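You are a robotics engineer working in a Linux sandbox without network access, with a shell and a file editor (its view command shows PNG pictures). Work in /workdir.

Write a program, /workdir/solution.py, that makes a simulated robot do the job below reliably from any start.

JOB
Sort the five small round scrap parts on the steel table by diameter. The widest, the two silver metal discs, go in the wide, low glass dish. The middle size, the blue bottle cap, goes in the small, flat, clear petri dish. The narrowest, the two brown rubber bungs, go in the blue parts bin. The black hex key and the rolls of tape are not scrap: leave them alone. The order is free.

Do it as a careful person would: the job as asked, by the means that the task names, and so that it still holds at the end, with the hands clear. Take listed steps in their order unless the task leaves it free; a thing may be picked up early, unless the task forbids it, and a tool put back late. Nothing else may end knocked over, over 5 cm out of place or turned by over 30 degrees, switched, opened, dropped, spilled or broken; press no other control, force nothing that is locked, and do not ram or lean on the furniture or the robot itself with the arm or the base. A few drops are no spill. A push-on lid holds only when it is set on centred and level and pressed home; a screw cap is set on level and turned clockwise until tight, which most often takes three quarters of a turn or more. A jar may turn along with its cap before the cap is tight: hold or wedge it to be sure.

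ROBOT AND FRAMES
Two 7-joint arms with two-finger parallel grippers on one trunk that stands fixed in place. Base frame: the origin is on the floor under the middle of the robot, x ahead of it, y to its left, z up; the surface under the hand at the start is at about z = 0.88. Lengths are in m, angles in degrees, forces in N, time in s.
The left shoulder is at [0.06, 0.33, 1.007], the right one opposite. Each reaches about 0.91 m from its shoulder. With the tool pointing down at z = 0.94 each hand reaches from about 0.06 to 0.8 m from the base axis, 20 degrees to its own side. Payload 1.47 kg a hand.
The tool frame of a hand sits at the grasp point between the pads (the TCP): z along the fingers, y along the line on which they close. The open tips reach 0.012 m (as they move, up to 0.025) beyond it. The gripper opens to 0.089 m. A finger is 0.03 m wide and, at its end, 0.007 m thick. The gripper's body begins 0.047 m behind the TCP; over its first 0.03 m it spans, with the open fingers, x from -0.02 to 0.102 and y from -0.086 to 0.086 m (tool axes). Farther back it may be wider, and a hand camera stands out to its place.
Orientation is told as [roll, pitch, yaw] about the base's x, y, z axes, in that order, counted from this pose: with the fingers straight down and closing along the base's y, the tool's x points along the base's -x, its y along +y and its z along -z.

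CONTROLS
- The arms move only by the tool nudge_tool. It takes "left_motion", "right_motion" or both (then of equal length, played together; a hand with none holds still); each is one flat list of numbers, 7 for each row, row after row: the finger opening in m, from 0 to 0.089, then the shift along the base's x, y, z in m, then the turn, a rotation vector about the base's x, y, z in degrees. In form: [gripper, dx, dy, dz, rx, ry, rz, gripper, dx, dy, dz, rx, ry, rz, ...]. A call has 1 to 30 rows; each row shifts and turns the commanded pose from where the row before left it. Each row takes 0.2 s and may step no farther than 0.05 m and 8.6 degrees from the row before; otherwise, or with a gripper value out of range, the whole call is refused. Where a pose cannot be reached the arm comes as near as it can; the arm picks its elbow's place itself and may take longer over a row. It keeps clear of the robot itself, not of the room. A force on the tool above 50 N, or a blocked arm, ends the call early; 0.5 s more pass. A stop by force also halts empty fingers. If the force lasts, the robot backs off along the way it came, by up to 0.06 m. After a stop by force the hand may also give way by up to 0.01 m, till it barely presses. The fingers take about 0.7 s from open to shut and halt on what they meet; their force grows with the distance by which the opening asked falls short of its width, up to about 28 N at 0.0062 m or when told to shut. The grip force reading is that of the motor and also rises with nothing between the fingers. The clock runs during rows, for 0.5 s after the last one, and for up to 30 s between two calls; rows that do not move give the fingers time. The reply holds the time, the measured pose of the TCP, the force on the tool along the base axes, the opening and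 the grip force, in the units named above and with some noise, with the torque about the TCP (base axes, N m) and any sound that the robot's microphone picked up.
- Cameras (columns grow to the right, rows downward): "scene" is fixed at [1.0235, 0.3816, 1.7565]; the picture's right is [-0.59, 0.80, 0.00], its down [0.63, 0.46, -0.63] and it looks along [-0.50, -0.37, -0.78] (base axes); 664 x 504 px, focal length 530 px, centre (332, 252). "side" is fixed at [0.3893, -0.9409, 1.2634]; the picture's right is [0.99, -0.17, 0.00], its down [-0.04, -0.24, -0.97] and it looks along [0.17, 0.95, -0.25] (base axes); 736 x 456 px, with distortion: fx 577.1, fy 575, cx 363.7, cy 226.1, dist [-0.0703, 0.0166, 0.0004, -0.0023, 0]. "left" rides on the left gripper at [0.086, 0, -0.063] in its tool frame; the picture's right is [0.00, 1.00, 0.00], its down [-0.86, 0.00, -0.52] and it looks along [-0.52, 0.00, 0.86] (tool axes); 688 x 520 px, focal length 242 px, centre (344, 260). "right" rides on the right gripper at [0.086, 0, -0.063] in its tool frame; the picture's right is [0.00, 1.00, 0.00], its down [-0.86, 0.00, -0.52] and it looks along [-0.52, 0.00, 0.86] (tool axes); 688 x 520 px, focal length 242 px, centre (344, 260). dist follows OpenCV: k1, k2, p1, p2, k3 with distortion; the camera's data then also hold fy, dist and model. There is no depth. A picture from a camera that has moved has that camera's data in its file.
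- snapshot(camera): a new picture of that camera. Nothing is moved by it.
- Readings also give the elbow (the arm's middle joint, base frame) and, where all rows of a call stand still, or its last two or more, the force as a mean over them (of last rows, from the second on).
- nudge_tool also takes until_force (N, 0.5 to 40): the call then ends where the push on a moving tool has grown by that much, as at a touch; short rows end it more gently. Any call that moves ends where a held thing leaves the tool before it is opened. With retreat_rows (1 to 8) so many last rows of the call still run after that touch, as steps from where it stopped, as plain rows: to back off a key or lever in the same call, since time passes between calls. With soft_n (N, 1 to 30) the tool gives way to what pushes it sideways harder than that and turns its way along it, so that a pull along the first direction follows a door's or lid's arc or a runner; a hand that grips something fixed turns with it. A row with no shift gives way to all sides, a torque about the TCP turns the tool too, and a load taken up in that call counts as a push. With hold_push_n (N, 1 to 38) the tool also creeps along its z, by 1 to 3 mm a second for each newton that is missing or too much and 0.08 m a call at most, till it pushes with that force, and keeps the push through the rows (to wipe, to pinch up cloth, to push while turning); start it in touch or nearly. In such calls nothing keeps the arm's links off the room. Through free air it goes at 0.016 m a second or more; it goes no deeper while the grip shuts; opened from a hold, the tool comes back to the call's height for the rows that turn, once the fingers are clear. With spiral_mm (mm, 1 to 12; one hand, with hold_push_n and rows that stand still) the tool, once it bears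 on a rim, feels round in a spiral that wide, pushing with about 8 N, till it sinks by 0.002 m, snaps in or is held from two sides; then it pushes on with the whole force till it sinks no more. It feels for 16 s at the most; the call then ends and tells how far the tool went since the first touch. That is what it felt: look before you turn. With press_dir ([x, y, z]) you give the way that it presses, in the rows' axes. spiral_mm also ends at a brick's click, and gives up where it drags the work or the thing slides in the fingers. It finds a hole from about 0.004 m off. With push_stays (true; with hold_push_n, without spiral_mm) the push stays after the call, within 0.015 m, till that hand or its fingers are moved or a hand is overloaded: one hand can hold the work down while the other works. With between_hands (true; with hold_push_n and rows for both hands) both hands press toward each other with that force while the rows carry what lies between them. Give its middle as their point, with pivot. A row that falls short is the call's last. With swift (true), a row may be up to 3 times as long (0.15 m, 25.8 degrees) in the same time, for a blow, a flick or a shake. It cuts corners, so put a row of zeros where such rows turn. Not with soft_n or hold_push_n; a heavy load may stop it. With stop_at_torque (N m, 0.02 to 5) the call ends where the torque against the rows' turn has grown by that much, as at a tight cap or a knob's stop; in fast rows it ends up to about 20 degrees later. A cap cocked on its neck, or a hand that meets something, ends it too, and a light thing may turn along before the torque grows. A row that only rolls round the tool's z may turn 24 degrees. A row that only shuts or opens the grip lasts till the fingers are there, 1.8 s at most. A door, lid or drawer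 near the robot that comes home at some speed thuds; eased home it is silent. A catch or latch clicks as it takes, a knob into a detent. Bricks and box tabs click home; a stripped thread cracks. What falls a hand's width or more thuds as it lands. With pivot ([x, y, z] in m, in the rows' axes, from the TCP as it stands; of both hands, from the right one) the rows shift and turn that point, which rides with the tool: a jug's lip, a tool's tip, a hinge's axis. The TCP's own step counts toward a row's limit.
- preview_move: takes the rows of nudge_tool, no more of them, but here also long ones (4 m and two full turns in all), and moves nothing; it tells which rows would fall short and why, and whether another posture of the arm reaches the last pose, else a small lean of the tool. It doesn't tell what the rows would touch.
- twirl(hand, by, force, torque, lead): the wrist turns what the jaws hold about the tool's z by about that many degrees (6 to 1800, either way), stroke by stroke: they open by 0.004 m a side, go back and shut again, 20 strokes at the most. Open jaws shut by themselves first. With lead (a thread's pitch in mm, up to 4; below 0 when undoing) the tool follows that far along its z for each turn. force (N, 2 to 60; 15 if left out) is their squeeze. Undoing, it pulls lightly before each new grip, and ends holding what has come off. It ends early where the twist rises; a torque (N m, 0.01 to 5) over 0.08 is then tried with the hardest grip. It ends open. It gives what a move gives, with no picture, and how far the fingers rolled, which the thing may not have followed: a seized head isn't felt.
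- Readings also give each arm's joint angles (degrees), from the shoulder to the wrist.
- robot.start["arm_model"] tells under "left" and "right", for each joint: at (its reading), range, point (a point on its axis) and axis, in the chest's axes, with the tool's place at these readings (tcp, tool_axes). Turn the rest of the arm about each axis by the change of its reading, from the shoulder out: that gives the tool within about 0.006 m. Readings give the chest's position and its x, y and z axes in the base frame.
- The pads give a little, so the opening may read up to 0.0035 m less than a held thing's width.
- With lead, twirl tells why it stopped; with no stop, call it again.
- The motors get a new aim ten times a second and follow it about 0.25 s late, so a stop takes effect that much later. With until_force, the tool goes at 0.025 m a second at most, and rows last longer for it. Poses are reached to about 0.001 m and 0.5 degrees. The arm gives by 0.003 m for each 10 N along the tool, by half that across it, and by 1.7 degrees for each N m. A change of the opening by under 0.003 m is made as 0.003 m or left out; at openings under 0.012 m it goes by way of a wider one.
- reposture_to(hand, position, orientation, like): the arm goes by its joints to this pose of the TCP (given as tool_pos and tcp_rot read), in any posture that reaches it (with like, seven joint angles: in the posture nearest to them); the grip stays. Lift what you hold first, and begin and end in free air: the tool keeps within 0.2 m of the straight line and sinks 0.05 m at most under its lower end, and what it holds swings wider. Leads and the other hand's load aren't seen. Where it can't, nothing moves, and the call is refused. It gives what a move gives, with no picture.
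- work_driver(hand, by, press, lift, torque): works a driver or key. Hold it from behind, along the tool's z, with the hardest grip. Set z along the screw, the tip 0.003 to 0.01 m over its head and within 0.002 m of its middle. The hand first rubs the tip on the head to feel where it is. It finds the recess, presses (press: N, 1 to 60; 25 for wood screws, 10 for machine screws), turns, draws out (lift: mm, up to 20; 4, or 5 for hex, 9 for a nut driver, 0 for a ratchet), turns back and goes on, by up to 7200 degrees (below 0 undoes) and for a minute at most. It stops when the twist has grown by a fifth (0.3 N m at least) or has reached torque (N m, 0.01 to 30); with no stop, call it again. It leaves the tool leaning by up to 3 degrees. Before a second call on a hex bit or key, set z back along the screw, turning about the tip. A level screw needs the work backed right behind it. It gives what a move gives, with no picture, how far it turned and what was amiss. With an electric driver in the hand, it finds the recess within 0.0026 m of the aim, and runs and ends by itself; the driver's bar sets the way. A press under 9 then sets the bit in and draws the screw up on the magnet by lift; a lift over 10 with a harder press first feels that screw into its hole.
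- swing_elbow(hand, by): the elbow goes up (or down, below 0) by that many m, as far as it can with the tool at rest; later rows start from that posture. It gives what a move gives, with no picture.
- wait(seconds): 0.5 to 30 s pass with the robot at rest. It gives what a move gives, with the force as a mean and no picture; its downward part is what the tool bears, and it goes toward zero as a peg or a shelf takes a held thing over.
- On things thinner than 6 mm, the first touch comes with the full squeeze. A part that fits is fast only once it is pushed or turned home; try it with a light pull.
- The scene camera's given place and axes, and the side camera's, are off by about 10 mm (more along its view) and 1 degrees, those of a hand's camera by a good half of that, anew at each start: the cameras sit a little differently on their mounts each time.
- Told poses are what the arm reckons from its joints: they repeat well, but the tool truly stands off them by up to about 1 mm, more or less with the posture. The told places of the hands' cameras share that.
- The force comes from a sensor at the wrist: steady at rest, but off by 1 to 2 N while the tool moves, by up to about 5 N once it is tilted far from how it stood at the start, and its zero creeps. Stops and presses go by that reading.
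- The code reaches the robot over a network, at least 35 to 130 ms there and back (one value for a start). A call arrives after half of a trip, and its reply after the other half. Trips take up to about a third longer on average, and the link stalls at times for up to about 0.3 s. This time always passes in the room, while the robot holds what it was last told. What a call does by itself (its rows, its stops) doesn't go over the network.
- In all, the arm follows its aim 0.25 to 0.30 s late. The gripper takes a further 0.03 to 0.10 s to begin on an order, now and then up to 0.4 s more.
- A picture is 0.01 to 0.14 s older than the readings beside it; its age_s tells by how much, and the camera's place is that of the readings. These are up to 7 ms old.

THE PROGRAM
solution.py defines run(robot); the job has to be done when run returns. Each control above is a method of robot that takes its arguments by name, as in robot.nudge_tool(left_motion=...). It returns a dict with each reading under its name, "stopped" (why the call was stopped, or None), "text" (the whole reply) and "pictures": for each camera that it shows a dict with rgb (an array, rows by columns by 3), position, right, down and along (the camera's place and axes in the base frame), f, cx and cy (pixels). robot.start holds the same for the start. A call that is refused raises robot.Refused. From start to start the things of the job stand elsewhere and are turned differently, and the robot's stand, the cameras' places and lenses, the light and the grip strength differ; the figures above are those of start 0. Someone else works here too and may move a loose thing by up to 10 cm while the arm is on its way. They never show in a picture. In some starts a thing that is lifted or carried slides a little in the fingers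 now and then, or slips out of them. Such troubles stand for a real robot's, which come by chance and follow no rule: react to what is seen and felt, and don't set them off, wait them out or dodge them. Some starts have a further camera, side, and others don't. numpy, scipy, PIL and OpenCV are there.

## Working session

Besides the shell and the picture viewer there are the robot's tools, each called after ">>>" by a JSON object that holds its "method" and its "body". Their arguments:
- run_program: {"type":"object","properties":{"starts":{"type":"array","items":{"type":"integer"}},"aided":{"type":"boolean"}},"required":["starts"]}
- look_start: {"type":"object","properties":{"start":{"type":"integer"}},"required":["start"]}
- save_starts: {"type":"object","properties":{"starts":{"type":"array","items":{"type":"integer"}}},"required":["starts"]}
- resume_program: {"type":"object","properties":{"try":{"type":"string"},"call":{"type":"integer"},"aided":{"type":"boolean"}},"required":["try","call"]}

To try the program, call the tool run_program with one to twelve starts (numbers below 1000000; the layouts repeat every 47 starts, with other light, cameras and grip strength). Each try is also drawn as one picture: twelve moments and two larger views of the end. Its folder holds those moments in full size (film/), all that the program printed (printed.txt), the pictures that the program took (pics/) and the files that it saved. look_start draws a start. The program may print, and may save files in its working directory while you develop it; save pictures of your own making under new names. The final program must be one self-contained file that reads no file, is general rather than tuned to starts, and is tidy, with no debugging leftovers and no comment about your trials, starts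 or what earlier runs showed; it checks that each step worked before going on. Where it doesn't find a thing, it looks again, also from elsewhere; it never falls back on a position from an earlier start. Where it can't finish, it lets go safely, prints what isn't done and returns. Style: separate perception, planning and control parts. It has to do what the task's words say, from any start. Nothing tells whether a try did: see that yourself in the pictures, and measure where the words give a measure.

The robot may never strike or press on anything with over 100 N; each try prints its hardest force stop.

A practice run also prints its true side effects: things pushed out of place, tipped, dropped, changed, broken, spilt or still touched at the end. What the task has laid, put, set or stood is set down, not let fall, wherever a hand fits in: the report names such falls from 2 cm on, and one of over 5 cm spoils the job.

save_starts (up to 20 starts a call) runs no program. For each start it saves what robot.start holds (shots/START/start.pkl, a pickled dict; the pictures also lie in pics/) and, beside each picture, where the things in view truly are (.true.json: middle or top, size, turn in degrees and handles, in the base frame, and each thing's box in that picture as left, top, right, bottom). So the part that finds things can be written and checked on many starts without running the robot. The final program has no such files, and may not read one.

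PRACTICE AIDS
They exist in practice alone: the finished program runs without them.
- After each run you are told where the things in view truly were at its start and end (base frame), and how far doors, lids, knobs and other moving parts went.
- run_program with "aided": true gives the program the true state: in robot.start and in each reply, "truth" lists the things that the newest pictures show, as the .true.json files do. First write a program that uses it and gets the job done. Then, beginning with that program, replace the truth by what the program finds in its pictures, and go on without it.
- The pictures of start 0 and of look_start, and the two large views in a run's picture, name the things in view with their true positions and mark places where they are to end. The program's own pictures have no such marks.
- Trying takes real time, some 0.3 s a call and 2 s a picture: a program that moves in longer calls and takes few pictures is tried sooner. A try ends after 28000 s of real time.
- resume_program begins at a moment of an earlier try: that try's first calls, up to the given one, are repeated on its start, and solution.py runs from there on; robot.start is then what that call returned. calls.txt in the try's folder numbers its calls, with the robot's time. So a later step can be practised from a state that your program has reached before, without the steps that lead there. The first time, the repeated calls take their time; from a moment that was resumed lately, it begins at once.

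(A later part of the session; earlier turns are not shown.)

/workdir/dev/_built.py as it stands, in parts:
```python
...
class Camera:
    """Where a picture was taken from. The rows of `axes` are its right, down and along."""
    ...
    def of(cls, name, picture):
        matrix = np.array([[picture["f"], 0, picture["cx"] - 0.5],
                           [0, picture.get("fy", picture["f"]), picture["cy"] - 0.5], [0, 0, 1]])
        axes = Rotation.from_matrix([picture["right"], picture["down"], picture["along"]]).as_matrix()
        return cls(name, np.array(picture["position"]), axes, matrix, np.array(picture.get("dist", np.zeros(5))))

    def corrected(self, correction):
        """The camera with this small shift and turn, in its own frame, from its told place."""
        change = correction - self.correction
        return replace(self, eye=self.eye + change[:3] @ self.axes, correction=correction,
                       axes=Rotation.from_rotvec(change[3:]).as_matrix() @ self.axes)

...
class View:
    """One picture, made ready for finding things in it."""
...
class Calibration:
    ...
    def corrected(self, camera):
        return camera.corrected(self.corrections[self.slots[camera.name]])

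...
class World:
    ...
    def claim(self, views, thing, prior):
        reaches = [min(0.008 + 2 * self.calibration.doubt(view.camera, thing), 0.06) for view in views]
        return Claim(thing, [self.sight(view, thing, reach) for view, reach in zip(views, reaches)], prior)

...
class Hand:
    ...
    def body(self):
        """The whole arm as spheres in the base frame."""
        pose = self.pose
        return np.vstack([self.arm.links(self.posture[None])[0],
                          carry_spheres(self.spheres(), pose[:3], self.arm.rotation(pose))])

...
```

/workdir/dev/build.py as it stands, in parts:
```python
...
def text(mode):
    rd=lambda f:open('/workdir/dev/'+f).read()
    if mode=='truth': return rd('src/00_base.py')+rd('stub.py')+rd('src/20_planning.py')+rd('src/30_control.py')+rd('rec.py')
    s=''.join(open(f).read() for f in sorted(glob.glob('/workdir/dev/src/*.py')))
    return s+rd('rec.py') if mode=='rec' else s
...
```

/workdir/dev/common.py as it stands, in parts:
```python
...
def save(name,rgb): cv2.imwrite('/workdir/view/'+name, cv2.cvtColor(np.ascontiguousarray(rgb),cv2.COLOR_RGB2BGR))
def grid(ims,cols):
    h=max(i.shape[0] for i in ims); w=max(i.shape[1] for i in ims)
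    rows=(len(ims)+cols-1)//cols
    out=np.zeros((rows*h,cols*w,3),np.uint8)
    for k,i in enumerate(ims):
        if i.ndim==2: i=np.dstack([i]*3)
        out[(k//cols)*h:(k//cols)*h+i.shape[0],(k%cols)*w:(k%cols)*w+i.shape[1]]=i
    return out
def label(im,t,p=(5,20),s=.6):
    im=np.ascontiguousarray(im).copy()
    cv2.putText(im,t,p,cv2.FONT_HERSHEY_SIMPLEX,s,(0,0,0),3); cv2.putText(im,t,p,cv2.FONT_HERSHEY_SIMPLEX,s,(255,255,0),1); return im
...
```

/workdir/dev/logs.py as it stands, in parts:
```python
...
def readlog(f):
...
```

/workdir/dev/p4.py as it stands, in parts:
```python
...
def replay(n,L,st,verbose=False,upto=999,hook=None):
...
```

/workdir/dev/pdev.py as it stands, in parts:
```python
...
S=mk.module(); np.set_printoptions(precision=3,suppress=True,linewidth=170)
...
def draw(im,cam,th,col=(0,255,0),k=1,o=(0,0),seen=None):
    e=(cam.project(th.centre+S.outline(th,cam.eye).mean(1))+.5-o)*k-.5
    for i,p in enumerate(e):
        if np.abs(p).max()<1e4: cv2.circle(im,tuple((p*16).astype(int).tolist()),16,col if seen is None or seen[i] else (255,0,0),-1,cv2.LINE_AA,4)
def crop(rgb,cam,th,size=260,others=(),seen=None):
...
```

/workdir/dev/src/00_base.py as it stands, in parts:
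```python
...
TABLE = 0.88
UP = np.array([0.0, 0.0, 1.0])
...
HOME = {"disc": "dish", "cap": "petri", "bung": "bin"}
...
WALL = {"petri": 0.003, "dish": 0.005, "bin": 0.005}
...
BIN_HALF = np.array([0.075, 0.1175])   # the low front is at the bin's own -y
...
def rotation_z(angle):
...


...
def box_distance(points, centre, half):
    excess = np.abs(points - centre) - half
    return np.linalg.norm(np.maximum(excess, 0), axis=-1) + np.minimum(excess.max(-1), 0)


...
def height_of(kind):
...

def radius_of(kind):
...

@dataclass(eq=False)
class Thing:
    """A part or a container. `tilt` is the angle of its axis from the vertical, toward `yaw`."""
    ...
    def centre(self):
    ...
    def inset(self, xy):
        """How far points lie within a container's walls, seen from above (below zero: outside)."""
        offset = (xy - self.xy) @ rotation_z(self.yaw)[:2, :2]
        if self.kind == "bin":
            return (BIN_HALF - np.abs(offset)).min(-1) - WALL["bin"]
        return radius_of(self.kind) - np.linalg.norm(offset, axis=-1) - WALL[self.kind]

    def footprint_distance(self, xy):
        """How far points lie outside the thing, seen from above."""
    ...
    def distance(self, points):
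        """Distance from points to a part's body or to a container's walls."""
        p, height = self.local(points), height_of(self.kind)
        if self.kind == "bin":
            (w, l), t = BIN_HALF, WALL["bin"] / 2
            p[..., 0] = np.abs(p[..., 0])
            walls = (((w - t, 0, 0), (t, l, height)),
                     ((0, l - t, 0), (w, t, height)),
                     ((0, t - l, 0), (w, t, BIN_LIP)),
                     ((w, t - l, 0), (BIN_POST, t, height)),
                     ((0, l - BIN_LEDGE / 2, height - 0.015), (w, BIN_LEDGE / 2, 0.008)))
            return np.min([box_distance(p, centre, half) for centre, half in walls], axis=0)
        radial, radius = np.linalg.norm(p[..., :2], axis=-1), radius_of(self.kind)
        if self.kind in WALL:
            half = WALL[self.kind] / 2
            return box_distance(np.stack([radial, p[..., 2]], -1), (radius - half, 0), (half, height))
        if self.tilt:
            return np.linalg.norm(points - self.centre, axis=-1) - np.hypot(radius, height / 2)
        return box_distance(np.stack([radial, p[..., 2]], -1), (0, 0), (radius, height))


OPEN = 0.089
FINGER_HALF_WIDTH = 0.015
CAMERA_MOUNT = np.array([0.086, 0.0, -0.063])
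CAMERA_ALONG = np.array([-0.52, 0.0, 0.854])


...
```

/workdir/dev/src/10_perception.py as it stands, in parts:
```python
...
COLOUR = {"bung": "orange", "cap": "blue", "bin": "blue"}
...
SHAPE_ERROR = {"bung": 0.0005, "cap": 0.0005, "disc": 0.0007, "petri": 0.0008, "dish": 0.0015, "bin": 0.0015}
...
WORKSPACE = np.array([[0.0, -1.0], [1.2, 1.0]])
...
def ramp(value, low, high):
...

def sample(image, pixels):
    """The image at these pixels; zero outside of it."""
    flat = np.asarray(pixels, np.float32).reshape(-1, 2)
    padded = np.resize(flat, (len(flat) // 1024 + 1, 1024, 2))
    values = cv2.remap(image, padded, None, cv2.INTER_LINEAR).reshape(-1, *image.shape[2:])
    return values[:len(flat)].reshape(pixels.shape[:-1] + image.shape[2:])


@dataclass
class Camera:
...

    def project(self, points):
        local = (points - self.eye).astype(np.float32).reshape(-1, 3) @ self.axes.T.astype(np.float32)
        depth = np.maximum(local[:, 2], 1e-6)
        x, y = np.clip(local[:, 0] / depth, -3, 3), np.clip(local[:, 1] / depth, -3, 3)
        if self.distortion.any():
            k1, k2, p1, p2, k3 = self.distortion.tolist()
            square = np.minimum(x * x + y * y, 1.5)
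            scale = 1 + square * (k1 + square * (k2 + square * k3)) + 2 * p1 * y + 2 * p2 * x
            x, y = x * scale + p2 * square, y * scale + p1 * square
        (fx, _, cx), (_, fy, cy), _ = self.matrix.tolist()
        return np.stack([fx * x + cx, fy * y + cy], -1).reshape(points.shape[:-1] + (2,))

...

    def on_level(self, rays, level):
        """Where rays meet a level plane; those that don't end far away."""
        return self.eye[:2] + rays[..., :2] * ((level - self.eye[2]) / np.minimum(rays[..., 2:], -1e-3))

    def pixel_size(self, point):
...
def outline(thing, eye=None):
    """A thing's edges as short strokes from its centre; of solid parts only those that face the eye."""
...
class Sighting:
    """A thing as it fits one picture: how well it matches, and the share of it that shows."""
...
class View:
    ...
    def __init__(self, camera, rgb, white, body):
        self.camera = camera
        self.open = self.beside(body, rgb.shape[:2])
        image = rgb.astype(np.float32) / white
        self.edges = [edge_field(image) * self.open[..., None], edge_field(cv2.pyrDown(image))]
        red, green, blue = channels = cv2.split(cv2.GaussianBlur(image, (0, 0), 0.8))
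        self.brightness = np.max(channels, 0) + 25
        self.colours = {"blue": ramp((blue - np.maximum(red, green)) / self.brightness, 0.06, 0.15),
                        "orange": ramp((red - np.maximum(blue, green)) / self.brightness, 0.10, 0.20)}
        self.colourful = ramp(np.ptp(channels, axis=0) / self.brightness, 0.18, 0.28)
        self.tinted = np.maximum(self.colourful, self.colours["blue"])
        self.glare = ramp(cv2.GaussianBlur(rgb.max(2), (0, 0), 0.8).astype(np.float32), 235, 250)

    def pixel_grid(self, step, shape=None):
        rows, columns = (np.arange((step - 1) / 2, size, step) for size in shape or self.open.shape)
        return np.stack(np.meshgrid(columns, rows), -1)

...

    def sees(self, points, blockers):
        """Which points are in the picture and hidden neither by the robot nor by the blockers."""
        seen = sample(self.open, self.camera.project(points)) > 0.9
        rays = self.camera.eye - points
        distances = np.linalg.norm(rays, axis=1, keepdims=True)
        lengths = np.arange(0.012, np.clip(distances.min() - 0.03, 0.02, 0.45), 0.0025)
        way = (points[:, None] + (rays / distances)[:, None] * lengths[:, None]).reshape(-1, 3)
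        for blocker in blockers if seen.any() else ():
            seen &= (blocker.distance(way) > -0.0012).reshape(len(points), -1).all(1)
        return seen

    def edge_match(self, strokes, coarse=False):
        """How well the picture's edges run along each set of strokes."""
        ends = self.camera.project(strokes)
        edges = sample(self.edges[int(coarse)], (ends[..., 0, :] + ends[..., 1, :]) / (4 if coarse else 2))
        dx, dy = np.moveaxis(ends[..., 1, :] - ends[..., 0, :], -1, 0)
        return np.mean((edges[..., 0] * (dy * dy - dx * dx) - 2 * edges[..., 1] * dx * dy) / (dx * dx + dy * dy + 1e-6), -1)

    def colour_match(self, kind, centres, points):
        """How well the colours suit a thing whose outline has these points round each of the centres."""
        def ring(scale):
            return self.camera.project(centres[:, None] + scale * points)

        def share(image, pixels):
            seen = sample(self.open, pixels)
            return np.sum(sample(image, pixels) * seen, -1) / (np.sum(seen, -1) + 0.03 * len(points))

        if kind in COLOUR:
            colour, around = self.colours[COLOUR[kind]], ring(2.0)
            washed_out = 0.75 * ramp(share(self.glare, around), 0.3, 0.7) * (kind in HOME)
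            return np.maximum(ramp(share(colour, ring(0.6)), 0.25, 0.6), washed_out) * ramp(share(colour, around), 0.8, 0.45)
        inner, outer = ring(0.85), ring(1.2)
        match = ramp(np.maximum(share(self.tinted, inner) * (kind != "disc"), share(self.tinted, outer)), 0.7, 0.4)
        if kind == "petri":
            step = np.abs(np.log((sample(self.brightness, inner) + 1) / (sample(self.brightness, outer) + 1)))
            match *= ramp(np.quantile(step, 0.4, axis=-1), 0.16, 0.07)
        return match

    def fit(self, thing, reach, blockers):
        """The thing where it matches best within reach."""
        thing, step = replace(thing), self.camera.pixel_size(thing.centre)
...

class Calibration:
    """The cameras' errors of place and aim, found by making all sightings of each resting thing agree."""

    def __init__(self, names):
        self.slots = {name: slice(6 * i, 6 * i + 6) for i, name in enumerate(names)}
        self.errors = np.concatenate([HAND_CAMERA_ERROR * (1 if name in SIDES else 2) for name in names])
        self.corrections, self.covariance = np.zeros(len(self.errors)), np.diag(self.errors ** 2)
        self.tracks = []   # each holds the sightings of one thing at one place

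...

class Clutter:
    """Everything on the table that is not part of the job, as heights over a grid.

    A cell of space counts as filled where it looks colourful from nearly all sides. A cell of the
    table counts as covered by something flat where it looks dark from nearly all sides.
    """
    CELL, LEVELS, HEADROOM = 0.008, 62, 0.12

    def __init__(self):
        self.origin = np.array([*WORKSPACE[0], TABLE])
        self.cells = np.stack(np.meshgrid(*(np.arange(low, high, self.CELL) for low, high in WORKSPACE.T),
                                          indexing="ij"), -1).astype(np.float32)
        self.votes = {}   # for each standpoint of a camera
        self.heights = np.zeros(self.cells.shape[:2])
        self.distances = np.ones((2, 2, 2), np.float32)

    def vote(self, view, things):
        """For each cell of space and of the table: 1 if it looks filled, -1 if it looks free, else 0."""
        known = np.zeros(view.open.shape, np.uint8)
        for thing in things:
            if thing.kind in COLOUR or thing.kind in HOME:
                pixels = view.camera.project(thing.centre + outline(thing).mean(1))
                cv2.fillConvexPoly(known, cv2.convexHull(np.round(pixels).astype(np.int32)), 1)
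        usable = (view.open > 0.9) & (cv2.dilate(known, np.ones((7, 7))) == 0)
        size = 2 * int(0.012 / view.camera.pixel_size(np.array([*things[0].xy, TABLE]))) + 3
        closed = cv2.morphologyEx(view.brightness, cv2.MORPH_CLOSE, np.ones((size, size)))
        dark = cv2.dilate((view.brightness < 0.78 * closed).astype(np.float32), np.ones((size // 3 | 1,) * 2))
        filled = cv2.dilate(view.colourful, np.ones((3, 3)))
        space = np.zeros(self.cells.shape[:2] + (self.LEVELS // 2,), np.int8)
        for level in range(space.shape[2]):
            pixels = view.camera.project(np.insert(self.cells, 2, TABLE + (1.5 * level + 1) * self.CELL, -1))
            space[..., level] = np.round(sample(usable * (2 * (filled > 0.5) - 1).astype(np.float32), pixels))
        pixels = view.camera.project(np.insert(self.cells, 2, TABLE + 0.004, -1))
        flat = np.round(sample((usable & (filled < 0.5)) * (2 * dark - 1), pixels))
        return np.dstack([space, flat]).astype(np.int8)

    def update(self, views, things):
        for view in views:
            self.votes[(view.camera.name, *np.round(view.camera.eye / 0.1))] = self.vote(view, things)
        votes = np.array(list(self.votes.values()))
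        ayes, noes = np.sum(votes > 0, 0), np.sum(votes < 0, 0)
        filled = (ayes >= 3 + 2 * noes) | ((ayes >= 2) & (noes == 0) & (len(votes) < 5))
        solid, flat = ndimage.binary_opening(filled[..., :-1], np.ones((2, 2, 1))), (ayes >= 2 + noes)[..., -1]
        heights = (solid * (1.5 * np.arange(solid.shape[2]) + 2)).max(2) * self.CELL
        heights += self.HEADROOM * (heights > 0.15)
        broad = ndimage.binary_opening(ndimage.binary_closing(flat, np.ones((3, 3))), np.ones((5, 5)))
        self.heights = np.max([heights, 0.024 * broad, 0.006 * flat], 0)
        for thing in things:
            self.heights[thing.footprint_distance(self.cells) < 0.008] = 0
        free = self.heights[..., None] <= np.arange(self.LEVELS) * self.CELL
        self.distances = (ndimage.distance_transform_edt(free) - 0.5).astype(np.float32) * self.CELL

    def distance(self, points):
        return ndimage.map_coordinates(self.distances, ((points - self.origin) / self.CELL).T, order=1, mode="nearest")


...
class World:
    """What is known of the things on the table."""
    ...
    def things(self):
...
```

View /workdir/view/a.png

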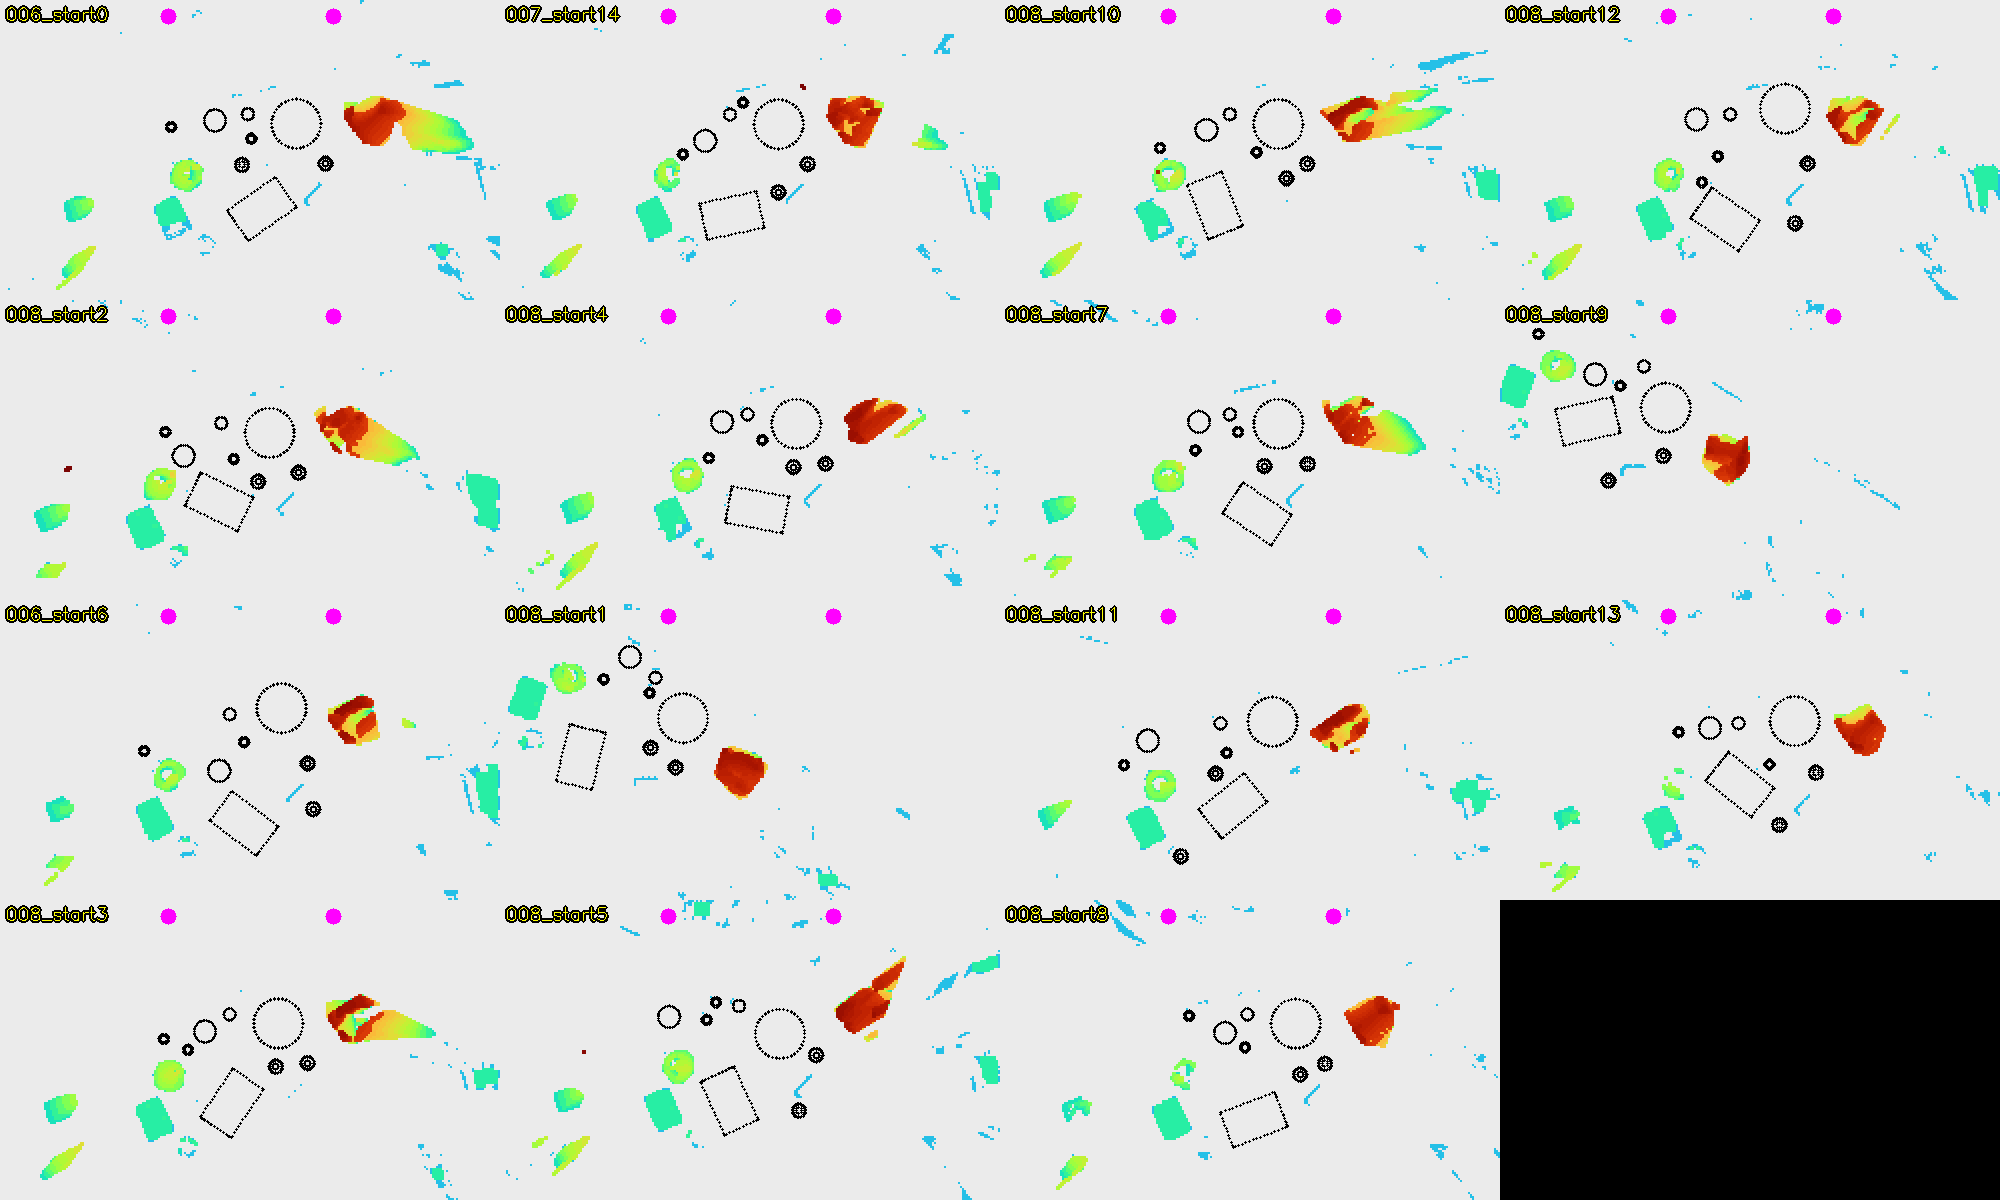

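```bash
cd /workdir/dev; cat > p6.py <<'E'
from p4 import *
import cProfile,pstats
L,st=readlog('/workdir/runs/008_start11/log.pkl')
pr=cProfile.Profile(); pr.enable(); w=replay('11',L,st,upto=4); pr.disable(); pstats.Stats(pr).sort_stats('cumtime').print_stats(22)
ims=[]
V=[S.View(w.calibration.corrected(S.Camera.of(c,p)),p['rgb'],w.whites[c],body(st,r,T)) for c,p,r,T in L[:8]]
for th in (S.Thing('disc',np.array([.686,.191])),S.Thing('disc',np.array([1.02,-.282])),S.Thing('petri',np.array([.77,.16]))):
    cl=w.claim(V,th,0)
    for s,e in zip(cl.sightings,L): ims.append(label(crop(e[1]['rgb'],s.camera,s.thing,200),'%s m%.2f s%.1f e%.2f'%(e[0][:2],s.match,s.share,s.evidence),s=.45))
save('a.png',grid(ims,8))
E
python p6.py | cut -c1-150 | sed 's#/workdir/dev/##'
```

```text
11 t43 overview 11 7 | close | 0:MISS disc[0.686 0.191] 0:FALSE disc[ 1.02  -0.282] 4:MISS disc[0.686 0.191] 4:FALSE disc[ 1.021 -0.281]
         2725722 function calls (2725657 primitive calls) in 42.810 seconds

   Ordered by: cumulative time
   List reduced from 470 to 22 due to restriction <22>

   ncalls  tottime  percall  cumtime  percall filename:lineno(function)
        1    0.001    0.001   42.814   42.814 p4.py:19(replay)
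        2    0.001    0.000   42.770   21.385 _built.py:679(observe)
        3    0.002    0.001   41.480   13.827 _built.py:700(claims)
      704    0.003    0.000   24.289    0.035 _built.py:692(sight)
      704    3.208    0.005   24.285    0.034 _built.py:443(fit)
      236    0.008    0.000   22.730    0.096 _built.py:713(new_claims)
     7995    6.589    0.001   19.816    0.002 _built.py:416(edge_match)
       72    3.420    0.048   17.019    0.236 _built.py:464(scan)
      109    0.002    0.000   13.180    0.121 _built.py:696(claim)
    14966    9.719    0.001   12.385    0.001 _built.py:258(project)
     1957    0.420    0.000    8.447    0.004 _built.py:405(sees)
     1362    0.039    0.000    6.287    0.005 _built.py:130(distance)
     6810    1.257    0.000    6.005    0.001 _built.py:57(box_distance)
    90910    5.537    0.000    5.537    0.000 {method 'reduce' of 'numpy.ufunc' objects}
     2217    0.039    0.000    4.244    0.002 _built.py:423(colour_match)
    22510    0.117    0.000    3.613    0.000 _built.py:227(sample)
     8079    0.007    0.000    3.348    0.000 {method 'max' of 'numpy.ndarray' objects}
    22510    2.881    0.000    2.881    0.000 {remap}
     4434    0.963    0.000    2.384    0.001 _built.py:425(ring)
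     5536    0.059    0.000    1.631    0.000 _built.py:428(share)
```

View /workdir/view/a.png

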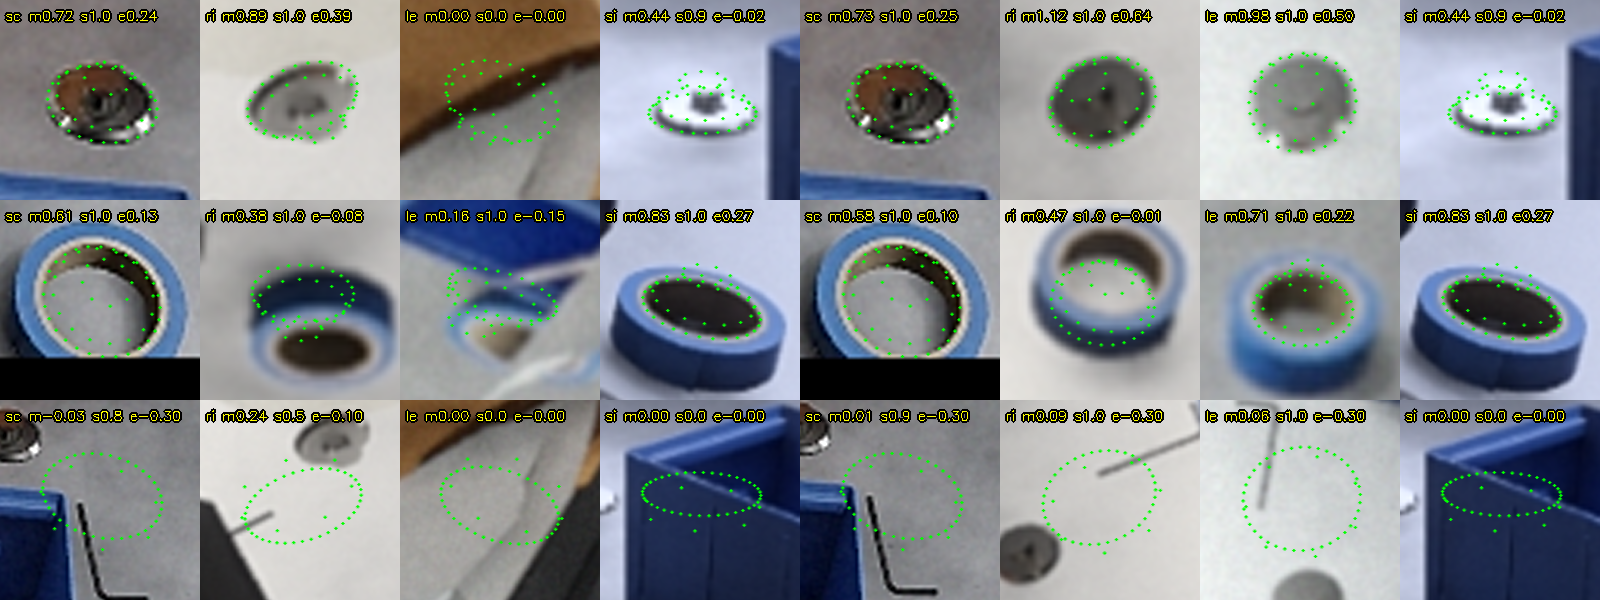

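```bash
cd /workdir/dev; python - <<'E'
s=open('src/10_perception.py').read()
def rep(a,b,n=1):
    global s
    assert s.count(a)>=1,a
    s=s.replace(a,b)
a=s.index('def sample('); b=s.index('@dataclass\nclass Camera')
s=s[:a]+'''def sample(image, pixels):
    """The image at pixels, given as their columns and their rows; zero outside of it."""
    columns, rows = (np.asarray(p, np.float32).reshape(-1, p.shape[-1]) for p in pixels)
    values = [cv2.remap(image, columns[i:i + 30000], rows[i:i + 30000], cv2.INTER_LINEAR)
              for i in range(0, len(rows), 30000)]
    return np.concatenate(values).reshape(pixels[0].shape + image.shape[2:])


'''+s[b:]
a=s.index('    def project('); b=s.index('    def on_level')
s=s[:a]+'''    def project(self, points, offsets=None):
        """The columns and rows of points, or of all the offsets from each point."""
        local = (self.axes @ (points - self.eye).T).astype(np.float32)
        if offsets is not None:
            local = local[..., None] + (self.axes @ offsets.T).astype(np.float32)[:, None]
        x, y = local[:2] / np.maximum(local[2], 1e-3)
        if self.distortion.any():
            k1, k2, p1, p2, k3 = self.distortion.tolist()
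            square = np.minimum(x * x + y * y, 1.5)
            scale = 1 + square * (k1 + square * (k2 + square * k3)) + 2 * p1 * y + 2 * p2 * x
            x, y = x * scale + p2 * square, y * scale + p1 * square
        (fx, _, cx), (_, fy, cy), _ = self.matrix.tolist()
        return fx * x + cx, fy * y + cy

    def rays(self, pixels):
        """Unit directions through pixels."""
        flat = cv2.undistortPoints(np.stack(pixels, -1).reshape(-1, 1, 2), self.matrix, self.distortion)[:, 0]
        rays = np.column_stack([flat, np.ones(len(flat))]) @ self.axes
        return (rays / np.linalg.norm(rays, axis=1, keepdims=True)).reshape(pixels[0].shape + (3,))

'''+s[b:]
rep("return np.stack(np.meshgrid(columns, rows), -1)","return np.meshgrid(columns, rows)")
a=s.index('    def sees('); b=s.index('class Calibration')
s=s[:a]+'''    def sees(self, points, blockers):
        """Which points are in the picture and hidden neither by the robot nor by the blockers."""
        seen = sample(self.open, self.camera.project(points)) > 0.9
        rays = self.camera.eye - points[seen]
        distances = np.linalg.norm(rays, axis=1, keepdims=True)
        lengths = np.arange(0.012, np.clip(distances.min(initial=1) - 0.03, 0.02, 0.45), 0.0025)
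        way = points[seen, None] + (rays / distances)[:, None] * lengths[:, None]
        seen[seen] = ~np.any([blocker.contains(way).any(1) for blocker in blockers], axis=0)
        return seen

    def edge_match(self, centres, strokes, coarse=False):
        """How well the picture's edges run along the strokes, drawn round each of the centres."""
        (x0, y0), (x1, y1) = (self.camera.project(centres, strokes[:, end]) for end in (0, 1))
        scale, dx, dy = 0.25 if coarse else 0.5, x1 - x0, y1 - y0
        edges = sample(self.edges[coarse], (scale * (x0 + x1), scale * (y0 + y1)))
        return np.mean((edges[..., 0] * (dy * dy - dx * dx) - 2 * edges[..., 1] * dx * dy) / (dx * dx + dy * dy + 1e-6), 1)

    def colour_match(self, kind, centres, points):
        """How well the colours suit a thing whose outline has these points round each of the centres."""
        def ring(scale):
            return self.camera.project(centres, scale * points)

        def share(image, pixels):
            seen = sample(self.open, pixels)
            return np.sum(sample(image, pixels) * seen, 1) / (np.sum(seen, 1) + 0.03 * len(points))

        if kind in COLOUR:
            colour, around = self.colours[COLOUR[kind]], ring(2.0)
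            washed_out = 0.75 * ramp(share(self.glare, around), 0.3, 0.7) * (kind in HOME)
            return np.maximum(ramp(share(colour, ring(0.6)), 0.25, 0.6), washed_out) * ramp(share(colour, around), 0.8, 0.45)
        if kind == "disc":
            return ramp(share(self.tinted, ring(1.3 * radius_of(kind) / np.linalg.norm(points, axis=1)[:, None])), 0.6, 0.35)
        inner, outer = ring(0.85), ring(1.2)
        match = ramp(np.maximum(share(self.tinted, inner), share(self.tinted, outer)), 0.7, 0.4)
        if kind == "petri":
            inside, outside = sample(self.brightness, inner), sample(self.brightness, outer)
            match *= ramp(np.mean(ramp(np.abs(inside - outside) / (inside + outside + 1), 0.03, 0.08), 1), 0.75, 0.5)
        return match

    def fit(self, thing, reach, blockers):
        """The thing where it matches best within reach."""
        thing, step = replace(thing), self.camera.pixel_size(thing.centre)
        coarse = bool(step < SHAPE_ERROR[thing.kind])
        step *= 1 + coarse
        turning = thing.kind == "bin" or 0 < thing.tilt < np.pi
        for step, reach in ((max(step, reach / 18), reach), (step / 2, 2 * step), (step / 6, step / 2)):
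            strokes = outline(thing, self.camera.eye)
            seen = self.sees(thing.centre + strokes.mean(1), blockers + [thing] * (thing.kind == "bin"))
            if seen.mean() < 0.2:
                return Sighting(self.camera, thing, 0.0, 0.0)
            steps = step * np.arange(-round(reach / step), round(reach / step) + 1)
            centres = thing.centre + np.stack(np.meshgrid(steps, steps, 0), -1).reshape(-1, 3)
            turns = steps[np.abs(steps) < 0.011] / radius_of(thing.kind) if turning else np.zeros(1)
            matches = np.array([self.edge_match(centres, strokes[seen] @ turn.T, coarse) for turn in rotation_z(turns)])
            matches *= 0.05 + 0.95 * self.colour_match(thing.kind, centres, strokes[seen].mean(1))
            turn, shift = np.unravel_index(matches.argmax(), matches.shape)
            thing.xy, thing.yaw = centres[shift, :2], thing.yaw + turns[turn]
        return Sighting(self.camera, thing, float(matches.max()), seen.mean())

    def scan(self, kind, poses, count):
        """The things of a kind, each in one of the (yaw, tilt) poses, that the picture suggests most."""
        pixels = self.pixel_grid({"bin": 6, "dish": 3}.get(kind, 2))
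        xy = self.camera.on_level(self.camera.rays(pixels), TABLE + height_of(kind) / 2)
        possible = np.all((xy > WORKSPACE[0]) & (xy < WORKSPACE[1]), -1)
        if kind in COLOUR:
            possible &= sample(self.colours[COLOUR[kind]], pixels) > 0.3
        xy, found = xy[possible], []
        if not len(xy):
            return found
        scores = np.zeros((len(poses), len(xy)))
        for score, pose in zip(scores, poses):
            thing = Thing(kind, np.zeros(2), *pose)
            centres, strokes = np.insert(xy, 2, thing.centre[2], 1), outline(thing)
            if kind == "bin":
                pixels = self.camera.project(centres, strokes[::3].mean(1))
                score += np.mean((sample(self.colours["blue"], pixels) - 0.4) * sample(self.open, pixels), 1)
            else:
                best = np.argsort(-self.edge_match(centres, strokes[::3]))[:1500]
                score[best] = self.edge_match(centres[best], strokes) - 0.04 * bool(thing.tilt)
                score[best] *= self.colour_match(kind, centres[best], strokes[::2].mean(1))
        best = scores.max(0)
        while len(found) < count and best.max() > 0.1:
            index = best.argmax()
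            found.append(Thing(kind, xy[index], *poses[scores[:, index].argmax()]))
            best[np.linalg.norm(xy - xy[index], axis=1) < min(radius_of(kind) + 0.01, 0.05)] = 0
        return found


'''+s[b:]
a=s.index('class Clutter:'); b=s.index('@dataclass\nclass Claim')
s=s[:a]+'''class Clutter:
    """Everything on the table that is not part of the job, as heights over a grid.

    A cell of space counts as filled where it looks colourful from nearly all sides. A cell of the
    table counts as covered by something flat where it looks dark from nearly all sides.
    """
    CELL, LEVELS, HEADROOM = 0.008, 62, 0.12

    def __init__(self):
        self.origin = np.array([*WORKSPACE[0], TABLE])
        self.cells = np.stack(np.meshgrid(*(np.arange(*span, self.CELL) for span in WORKSPACE.T), indexing="ij"), -1)
        self.levels = np.arange(0.008, 0.36, 0.012)
        self.votes = {}   # for each standpoint of a camera
        self.heights = np.zeros(self.cells.shape[:2], np.float32)
        self.distances = np.ones((2, 2, 2), np.float32)

    def vote(self, view, things):
        """For each cell of space, and last of the table: 1 if it looks filled, -1 if it looks free, else 0."""
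        known = np.zeros(view.open.shape, np.uint8)
        for thing in things:
            if thing.kind in COLOUR or thing.kind in HOME:
                pixels = np.stack(view.camera.project(thing.centre + outline(thing).mean(1)), 1)
                cv2.fillConvexPoly(known, cv2.convexHull(np.clip(pixels, -2000, 2000).round().astype(np.int32)), 1)
        usable = (view.open > 0.9) & (cv2.dilate(known, np.ones((7, 7))) == 0)
        size = 2 * int(0.012 / view.camera.pixel_size(things[0].centre)) + 3
        closed = cv2.morphologyEx(view.brightness, cv2.MORPH_CLOSE, np.ones((size, size)))
        dark = cv2.dilate((view.brightness < 0.84 * closed).astype(np.float32), np.ones((size // 2 | 1,) * 2))
        chroma = cv2.dilate(np.maximum(view.chroma, 0.25 * view.colours["blue"]), np.ones((3, 3)))
        filled = usable * ((chroma > 0.21).astype(np.float32) - (chroma < 0.13))
        table = np.insert(self.cells.reshape(-1, 2), 2, TABLE, 1)
        space = sample(filled, view.camera.project(table, np.outer(self.levels, UP)))
        flat = sample((usable & (filled < 1)) * (2 * dark - 1), view.camera.project(table, 0.004 * UP[None]))
        return np.hstack([space, flat]).round().astype(np.int8).reshape(*self.cells.shape[:2], -1)

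    def update(self, views, things):
        for view in views:
            self.votes[(view.camera.name, *np.round(view.camera.eye / 0.1))] = self.vote(view, things)
        votes = np.array(list(self.votes.values()))
        ayes, noes = np.sum(votes > 0, 0), np.sum(votes < 0, 0)
        filled = (ayes >= 3 + 2 * noes) | ((ayes >= 2) & (noes == 0) & (len(votes) < 5))
        labels = ndimage.label(ndimage.binary_opening(filled[..., :-1], np.ones((2, 2, 1))))[0]
        heights = np.max(((labels > 0) & (np.bincount(labels.ravel()) > 40)[labels]) * (self.levels + 0.008), axis=2)
        heights = np.maximum(heights, ndimage.grey_closing((heights + self.HEADROOM) * (heights > 0.15), 15))
        flat = (ayes >= 2 + noes)[..., -1]
        broad = ndimage.binary_opening(ndimage.binary_closing(flat, np.ones((3, 3))), np.ones((5, 5)))
        self.heights = np.max([heights, 0.024 * broad, 0.006 * flat], axis=0).astype(np.float32)
        for thing in things:
            self.heights[thing.footprint_distance(self.cells) < 0.008] = 0
        free = self.heights[..., None] <= np.arange(self.LEVELS) * self.CELL
        self.distances = (ndimage.distance_transform_edt(free) - 0.5).astype(np.float32) * self.CELL

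    def distance(self, points):
        return ndimage.map_coordinates(self.distances, ((points - self.origin) / self.CELL).T, order=1, mode="nearest")

    def contains(self, points):
        cells = np.clip((points[..., :2] - self.origin[:2]) / self.CELL + 0.5, 0, np.subtract(self.heights.shape, 1))
        return points[..., 2] - TABLE < self.heights[cells[..., 0].astype(int), cells[..., 1].astype(int)] - 0.01


'''+s[b:]
rep('''        self.colourful = ramp(np.ptp(channels, axis=0) / self.brightness, 0.18, 0.28)
        self.tinted = np.maximum(self.colourful, self.colours["blue"])
''','''        self.chroma = np.ptp(channels, axis=0) / self.brightness
        self.tinted = np.maximum(ramp(self.chroma, 0.18, 0.28), self.colours["blue"])
''')
open('src/10_perception.py','w').write(s)
b=open('src/00_base.py').read()
b=b.replace('''    excess = np.abs(points - centre) - half
    return np.linalg.norm(np.maximum(excess, 0), axis=-1) + np.minimum(excess.max(-1), 0)''','''    excess = np.array([np.abs(p - c) - h for p, c, h in zip(np.moveaxis(points, -1, 0), centre, half)])
    return np.sqrt(np.sum(np.maximum(excess, 0) ** 2, axis=0)) + np.minimum(excess.max(0), 0)''')
b=b.replace('''        return box_distance(np.stack([radial, p[..., 2]], -1), (0, 0), (radius, height))
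''','''        return box_distance(np.stack([radial, p[..., 2]], -1), (0, 0), (radius, height))

    def contains(self, points):
        """Which points lie well inside the body or the walls."""
        inside = (points[..., 2] < self.floor + height_of(self.kind)) & (self.footprint_distance(points[..., :2]) < 0)
        inside[inside] = self.distance(points[inside]) < -0.0012
        return inside
''')
b=b.replace('''            return (BIN_HALF - np.abs(offset)).min(-1) - WALL["bin"]''','''            return -box_distance(offset, (0, 0), BIN_HALF) - WALL["bin"]''')
open('src/00_base.py','w').write(b)
p=open('pdev.py').read()
p=p.replace("cam.project(th.centre+S.outline(th,cam.eye).mean(1))","np.stack(cam.project(th.centre+S.outline(th,cam.eye).mean(1)),1)")
p+='''
def trace():
    f=S.World.choose
    def g(self,claims,*a):
        r=f(self,claims,*a)
        for c in sorted(claims,key=lambda c:(c.thing.kind,-c.belief)):
            if c.belief>-.1 or c in r or c.thing in self.tracks: print('  *' if any(c is x for x in r) else '   ',c.thing.kind,c.thing.xy,'y%.0f t%.0f'%(np.degrees(c.thing.yaw),np.degrees(c.thing.tilt)),'p%.2f b%.2f'%(c.prior,c.belief),*['%s %.2f/%.1f'%(s.camera.name[:2],s.match,s.weight) for s in c.sightings])
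        print(); return r
    S.World.choose=g
'''
open('pdev.py','w').write(p)
E
sed -i 's/^@dataclass$/@dataclass(eq=False)/' src/10_perception.py
python - <<'E'
from p4 import *
trace()
L,st=readlog('/workdir/runs/008_start11/log.pkl'); w=replay('11',L,st,upto=4)
E
```

```text
  * bin [ 0.792 -0.068] y39 t0 p-0.15 b0.19 sc 0.91/1.0 ri 0.67/0.5 le 0.37/0.5 si 0.54/0.6
    bin [ 0.791 -0.068] y219 t0 p-0.15 b-0.10 sc 0.76/1.0 ri 0.55/0.5 le 0.27/0.5 si 0.49/0.6
  * bung [ 0.624 -0.504] y0 t0 p-0.15 b0.79 sc 0.95/1.0 ri 0.01/0.8 le 0.00/0.0 si 1.22/1.0
  * bung [ 0.574 -0.089] y0 t0 p-0.15 b0.59 sc 0.93/1.0 ri 0.17/1.0 le 0.83/0.8 si 1.00/0.7
  * cap [ 0.453 -0.113] y0 t0 p-0.15 b0.64 sc 0.94/1.0 ri 0.56/1.0 le 0.00/0.0 si 0.96/0.7
    disc [ 0.501 -0.123] y0 t0 p-0.15 b0.48 sc 0.65/1.0 ri 0.89/1.0 le 0.00/0.0 si 0.55/0.7
  * disc [ 0.658 -0.136] y0 t0 p-0.15 b0.25 sc 0.75/1.0 ri 0.59/1.0 le 0.48/0.7 si 0.51/0.8
  * disc [0.654 0.197] y0 t0 p-0.15 b0.18 sc 0.71/1.0 ri 0.89/0.9 le 0.04/0.8 si 0.40/0.5
    disc [ 1.054 -0.29 ] y0 t0 p-0.15 b0.16 sc 0.00/0.0 ri 0.73/0.7 le 0.28/0.5 si 0.79/0.8
  * dish [0.485 0.079] y0 t0 p-0.15 b0.08 sc 0.57/1.0 ri 0.50/1.0 le 0.36/1.0 si 0.27/0.5
    dish [0.447 0.099] y0 t0 p-0.15 b-0.05 sc 0.57/1.0 ri 0.37/1.0 le 0.36/1.0 si 0.27/0.5
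  * petri [ 0.564 -0.417] y0 t0 p-0.15 b0.85 sc 0.73/1.0 ri 0.60/1.0 le 0.00/0.0 si 0.87/1.0
    petri [ 0.522 -0.408] y0 t0 p-0.15 b0.57 sc 0.73/1.0 ri 0.32/1.0 le 0.00/0.0 si 0.87/1.0
    petri [1.201 0.876] y0 t0 p-0.15 b-0.05 sc 0.00/0.0 ri 0.52/0.3 le 0.52/0.6 si 0.38/0.3

  * bin [ 0.816 -0.073] y38 t0 p0.30 b0.54 sc 0.78/1.0 ri 0.69/0.6 le 0.44/0.5 si 0.49/0.6
  * bung [ 0.656 -0.509] y0 t0 p0.30 b1.46 sc 0.94/1.0 ri 0.00/0.0 le 0.00/0.0 si 1.22/1.0
  * bung [ 0.605 -0.1  ] y0 t0 p0.30 b1.31 sc 0.93/1.0 ri 0.45/1.0 le 0.85/0.8 si 0.99/0.7
    bung [ 0.605 -0.097] y85 t99 p-0.30 b0.18 sc 0.84/1.0 ri 0.24/1.0 le 0.59/0.8 si 0.96/0.7
  * cap [ 0.486 -0.125] y0 t0 p0.30 b1.44 sc 0.94/1.0 ri 0.91/1.0 le 0.00/0.0 si 0.96/0.7
  * disc [ 0.688 -0.144] y0 t0 p0.30 b0.70 sc 0.75/1.0 ri 0.59/1.0 le 0.46/0.7 si 0.52/0.8
  * disc [0.682 0.183] y0 t0 p0.30 b0.59 sc 0.72/1.0 ri 0.89/0.9 le 0.15/1.0 si 0.42/0.5
    disc [ 0.5  -0.12] y0 t0 p-0.15 b0.43 sc 0.62/1.0 ri 0.90/1.0 le 0.00/0.0 si 0.51/0.7
    disc [ 0.049 -0.019] y5 t132 p-0.30 b0.34 sc 0.91/1.0 ri 0.00/0.0 le 0.00/0.0 si 0.86/0.6
    disc [0.049 0.02 ] y4 t132 p-0.30 b0.34 sc 0.91/1.0 ri 0.00/0.0 le 0.00/0.0 si 0.86/0.6
    disc [ 1.055 -0.29 ] y0 t0 p-0.15 b0.08 sc 0.17/0.2 ri 0.74/0.7 le 0.27/0.5 si 0.75/0.8
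    disc [1.162 0.58 ] y249 t132 p-0.30 b-0.09 sc 0.00/0.0 ri 0.00/0.0 le 0.84/0.6 si 0.42/0.3
  * dish [0.483 0.083] y0 t0 p0.30 b0.70 sc 0.60/1.0 ri 0.59/1.0 le 0.37/1.0 si 0.34/0.6
  * petri [ 0.558 -0.414] y0 t0 p0.30 b1.29 sc 0.72/1.0 ri 0.60/1.0 le 0.00/0.0 si 0.86/1.0

  * bin [ 0.816 -0.073] y38 t0 p0.30 b1.05 sc 0.77/1.0 ri 0.74/1.0 le 0.85/1.0 si 0.56/0.5
    bin [ 0.818 -0.073] y218 t0 p-0.15 b0.15 sc 0.69/1.0 ri 0.64/1.0 le 0.59/1.0 si 0.53/0.4
  * bung [ 0.606 -0.099] y0 t0 p0.30 b1.73 sc 0.94/1.0 ri 0.95/1.0 le 0.69/1.0 si 0.99/0.7
  * bung [ 0.657 -0.508] y0 t0 p0.30 b1.50 sc 0.93/1.0 ri 0.87/1.0 le 0.76/0.9 si 1.14/0.2
    bung [ 0.607 -0.096] y84 t99 p-0.30 b0.42 sc 0.83/1.0 ri 0.61/1.0 le 0.45/1.0 si 0.96/0.7
    bung [ 0.61  -0.093] y299 t99 p-0.30 b0.25 sc 0.56/1.0 ri 0.61/1.0 le 0.70/1.0 si 0.76/0.7
    bung [ 0.609 -0.117] y181 t99 p-0.30 b0.25 sc 0.82/1.0 ri 0.58/1.0 le 0.48/1.0 si 0.73/0.7
    bung [ 0.66  -0.502] y286 t99 p-0.30 b0.24 sc 0.43/1.0 ri 0.74/1.0 le 0.74/0.9 si 1.03/0.3
  * cap [ 0.488 -0.123] y0 t0 p0.30 b1.85 sc 0.95/1.0 ri 0.94/1.0 le 0.90/1.0 si 0.95/0.7
  * disc [0.683 0.184] y0 t0 p0.30 b1.16 sc 0.73/1.0 ri 1.12/1.0 le 0.00/0.0 si 0.43/0.5
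  * disc [ 0.689 -0.143] y0 t0 p0.30 b1.09 sc 0.70/1.0 ri 0.86/1.0 le 0.64/1.0 si 0.51/0.8
    disc [ 0.475 -0.11 ] y0 t0 p-0.15 b0.60 sc 0.64/1.0 ri 0.83/1.0 le 0.71/1.0 si 0.50/0.7
    disc [ 1.042 -0.254] y0 t0 p-0.15 b0.14 sc 0.31/1.0 ri 0.71/0.9 le 0.45/0.7 si 0.88/0.7
    disc [ 0.65  -0.509] y0 t0 p-0.15 b0.04 sc 0.62/1.0 ri 0.60/1.0 le 0.40/0.9 si 0.76/0.0
  * dish [0.483 0.083] y0 t0 p0.30 b1.22 sc 0.59/1.0 ri 0.82/1.0 le 0.66/1.0 si 0.35/0.5
  * petri [ 0.558 -0.413] y0 t0 p0.30 b1.25 sc 0.71/1.0 ri 0.55/1.0 le 0.39/1.0 si 0.90/1.0
    petri [ 0.669 -0.732] y0 t0 p-0.15 b0.14 sc 0.00/0.0 ri 0.56/1.0 le 0.57/0.8 si 0.00/0.0
    petri [ 1.013 -0.289] y0 t0 p-0.15 b0.06 sc 0.45/1.0 ri 0.57/1.0 le 0.33/0.9 si 0.48/0.8

11 t11 overview 9 6 | close |
```

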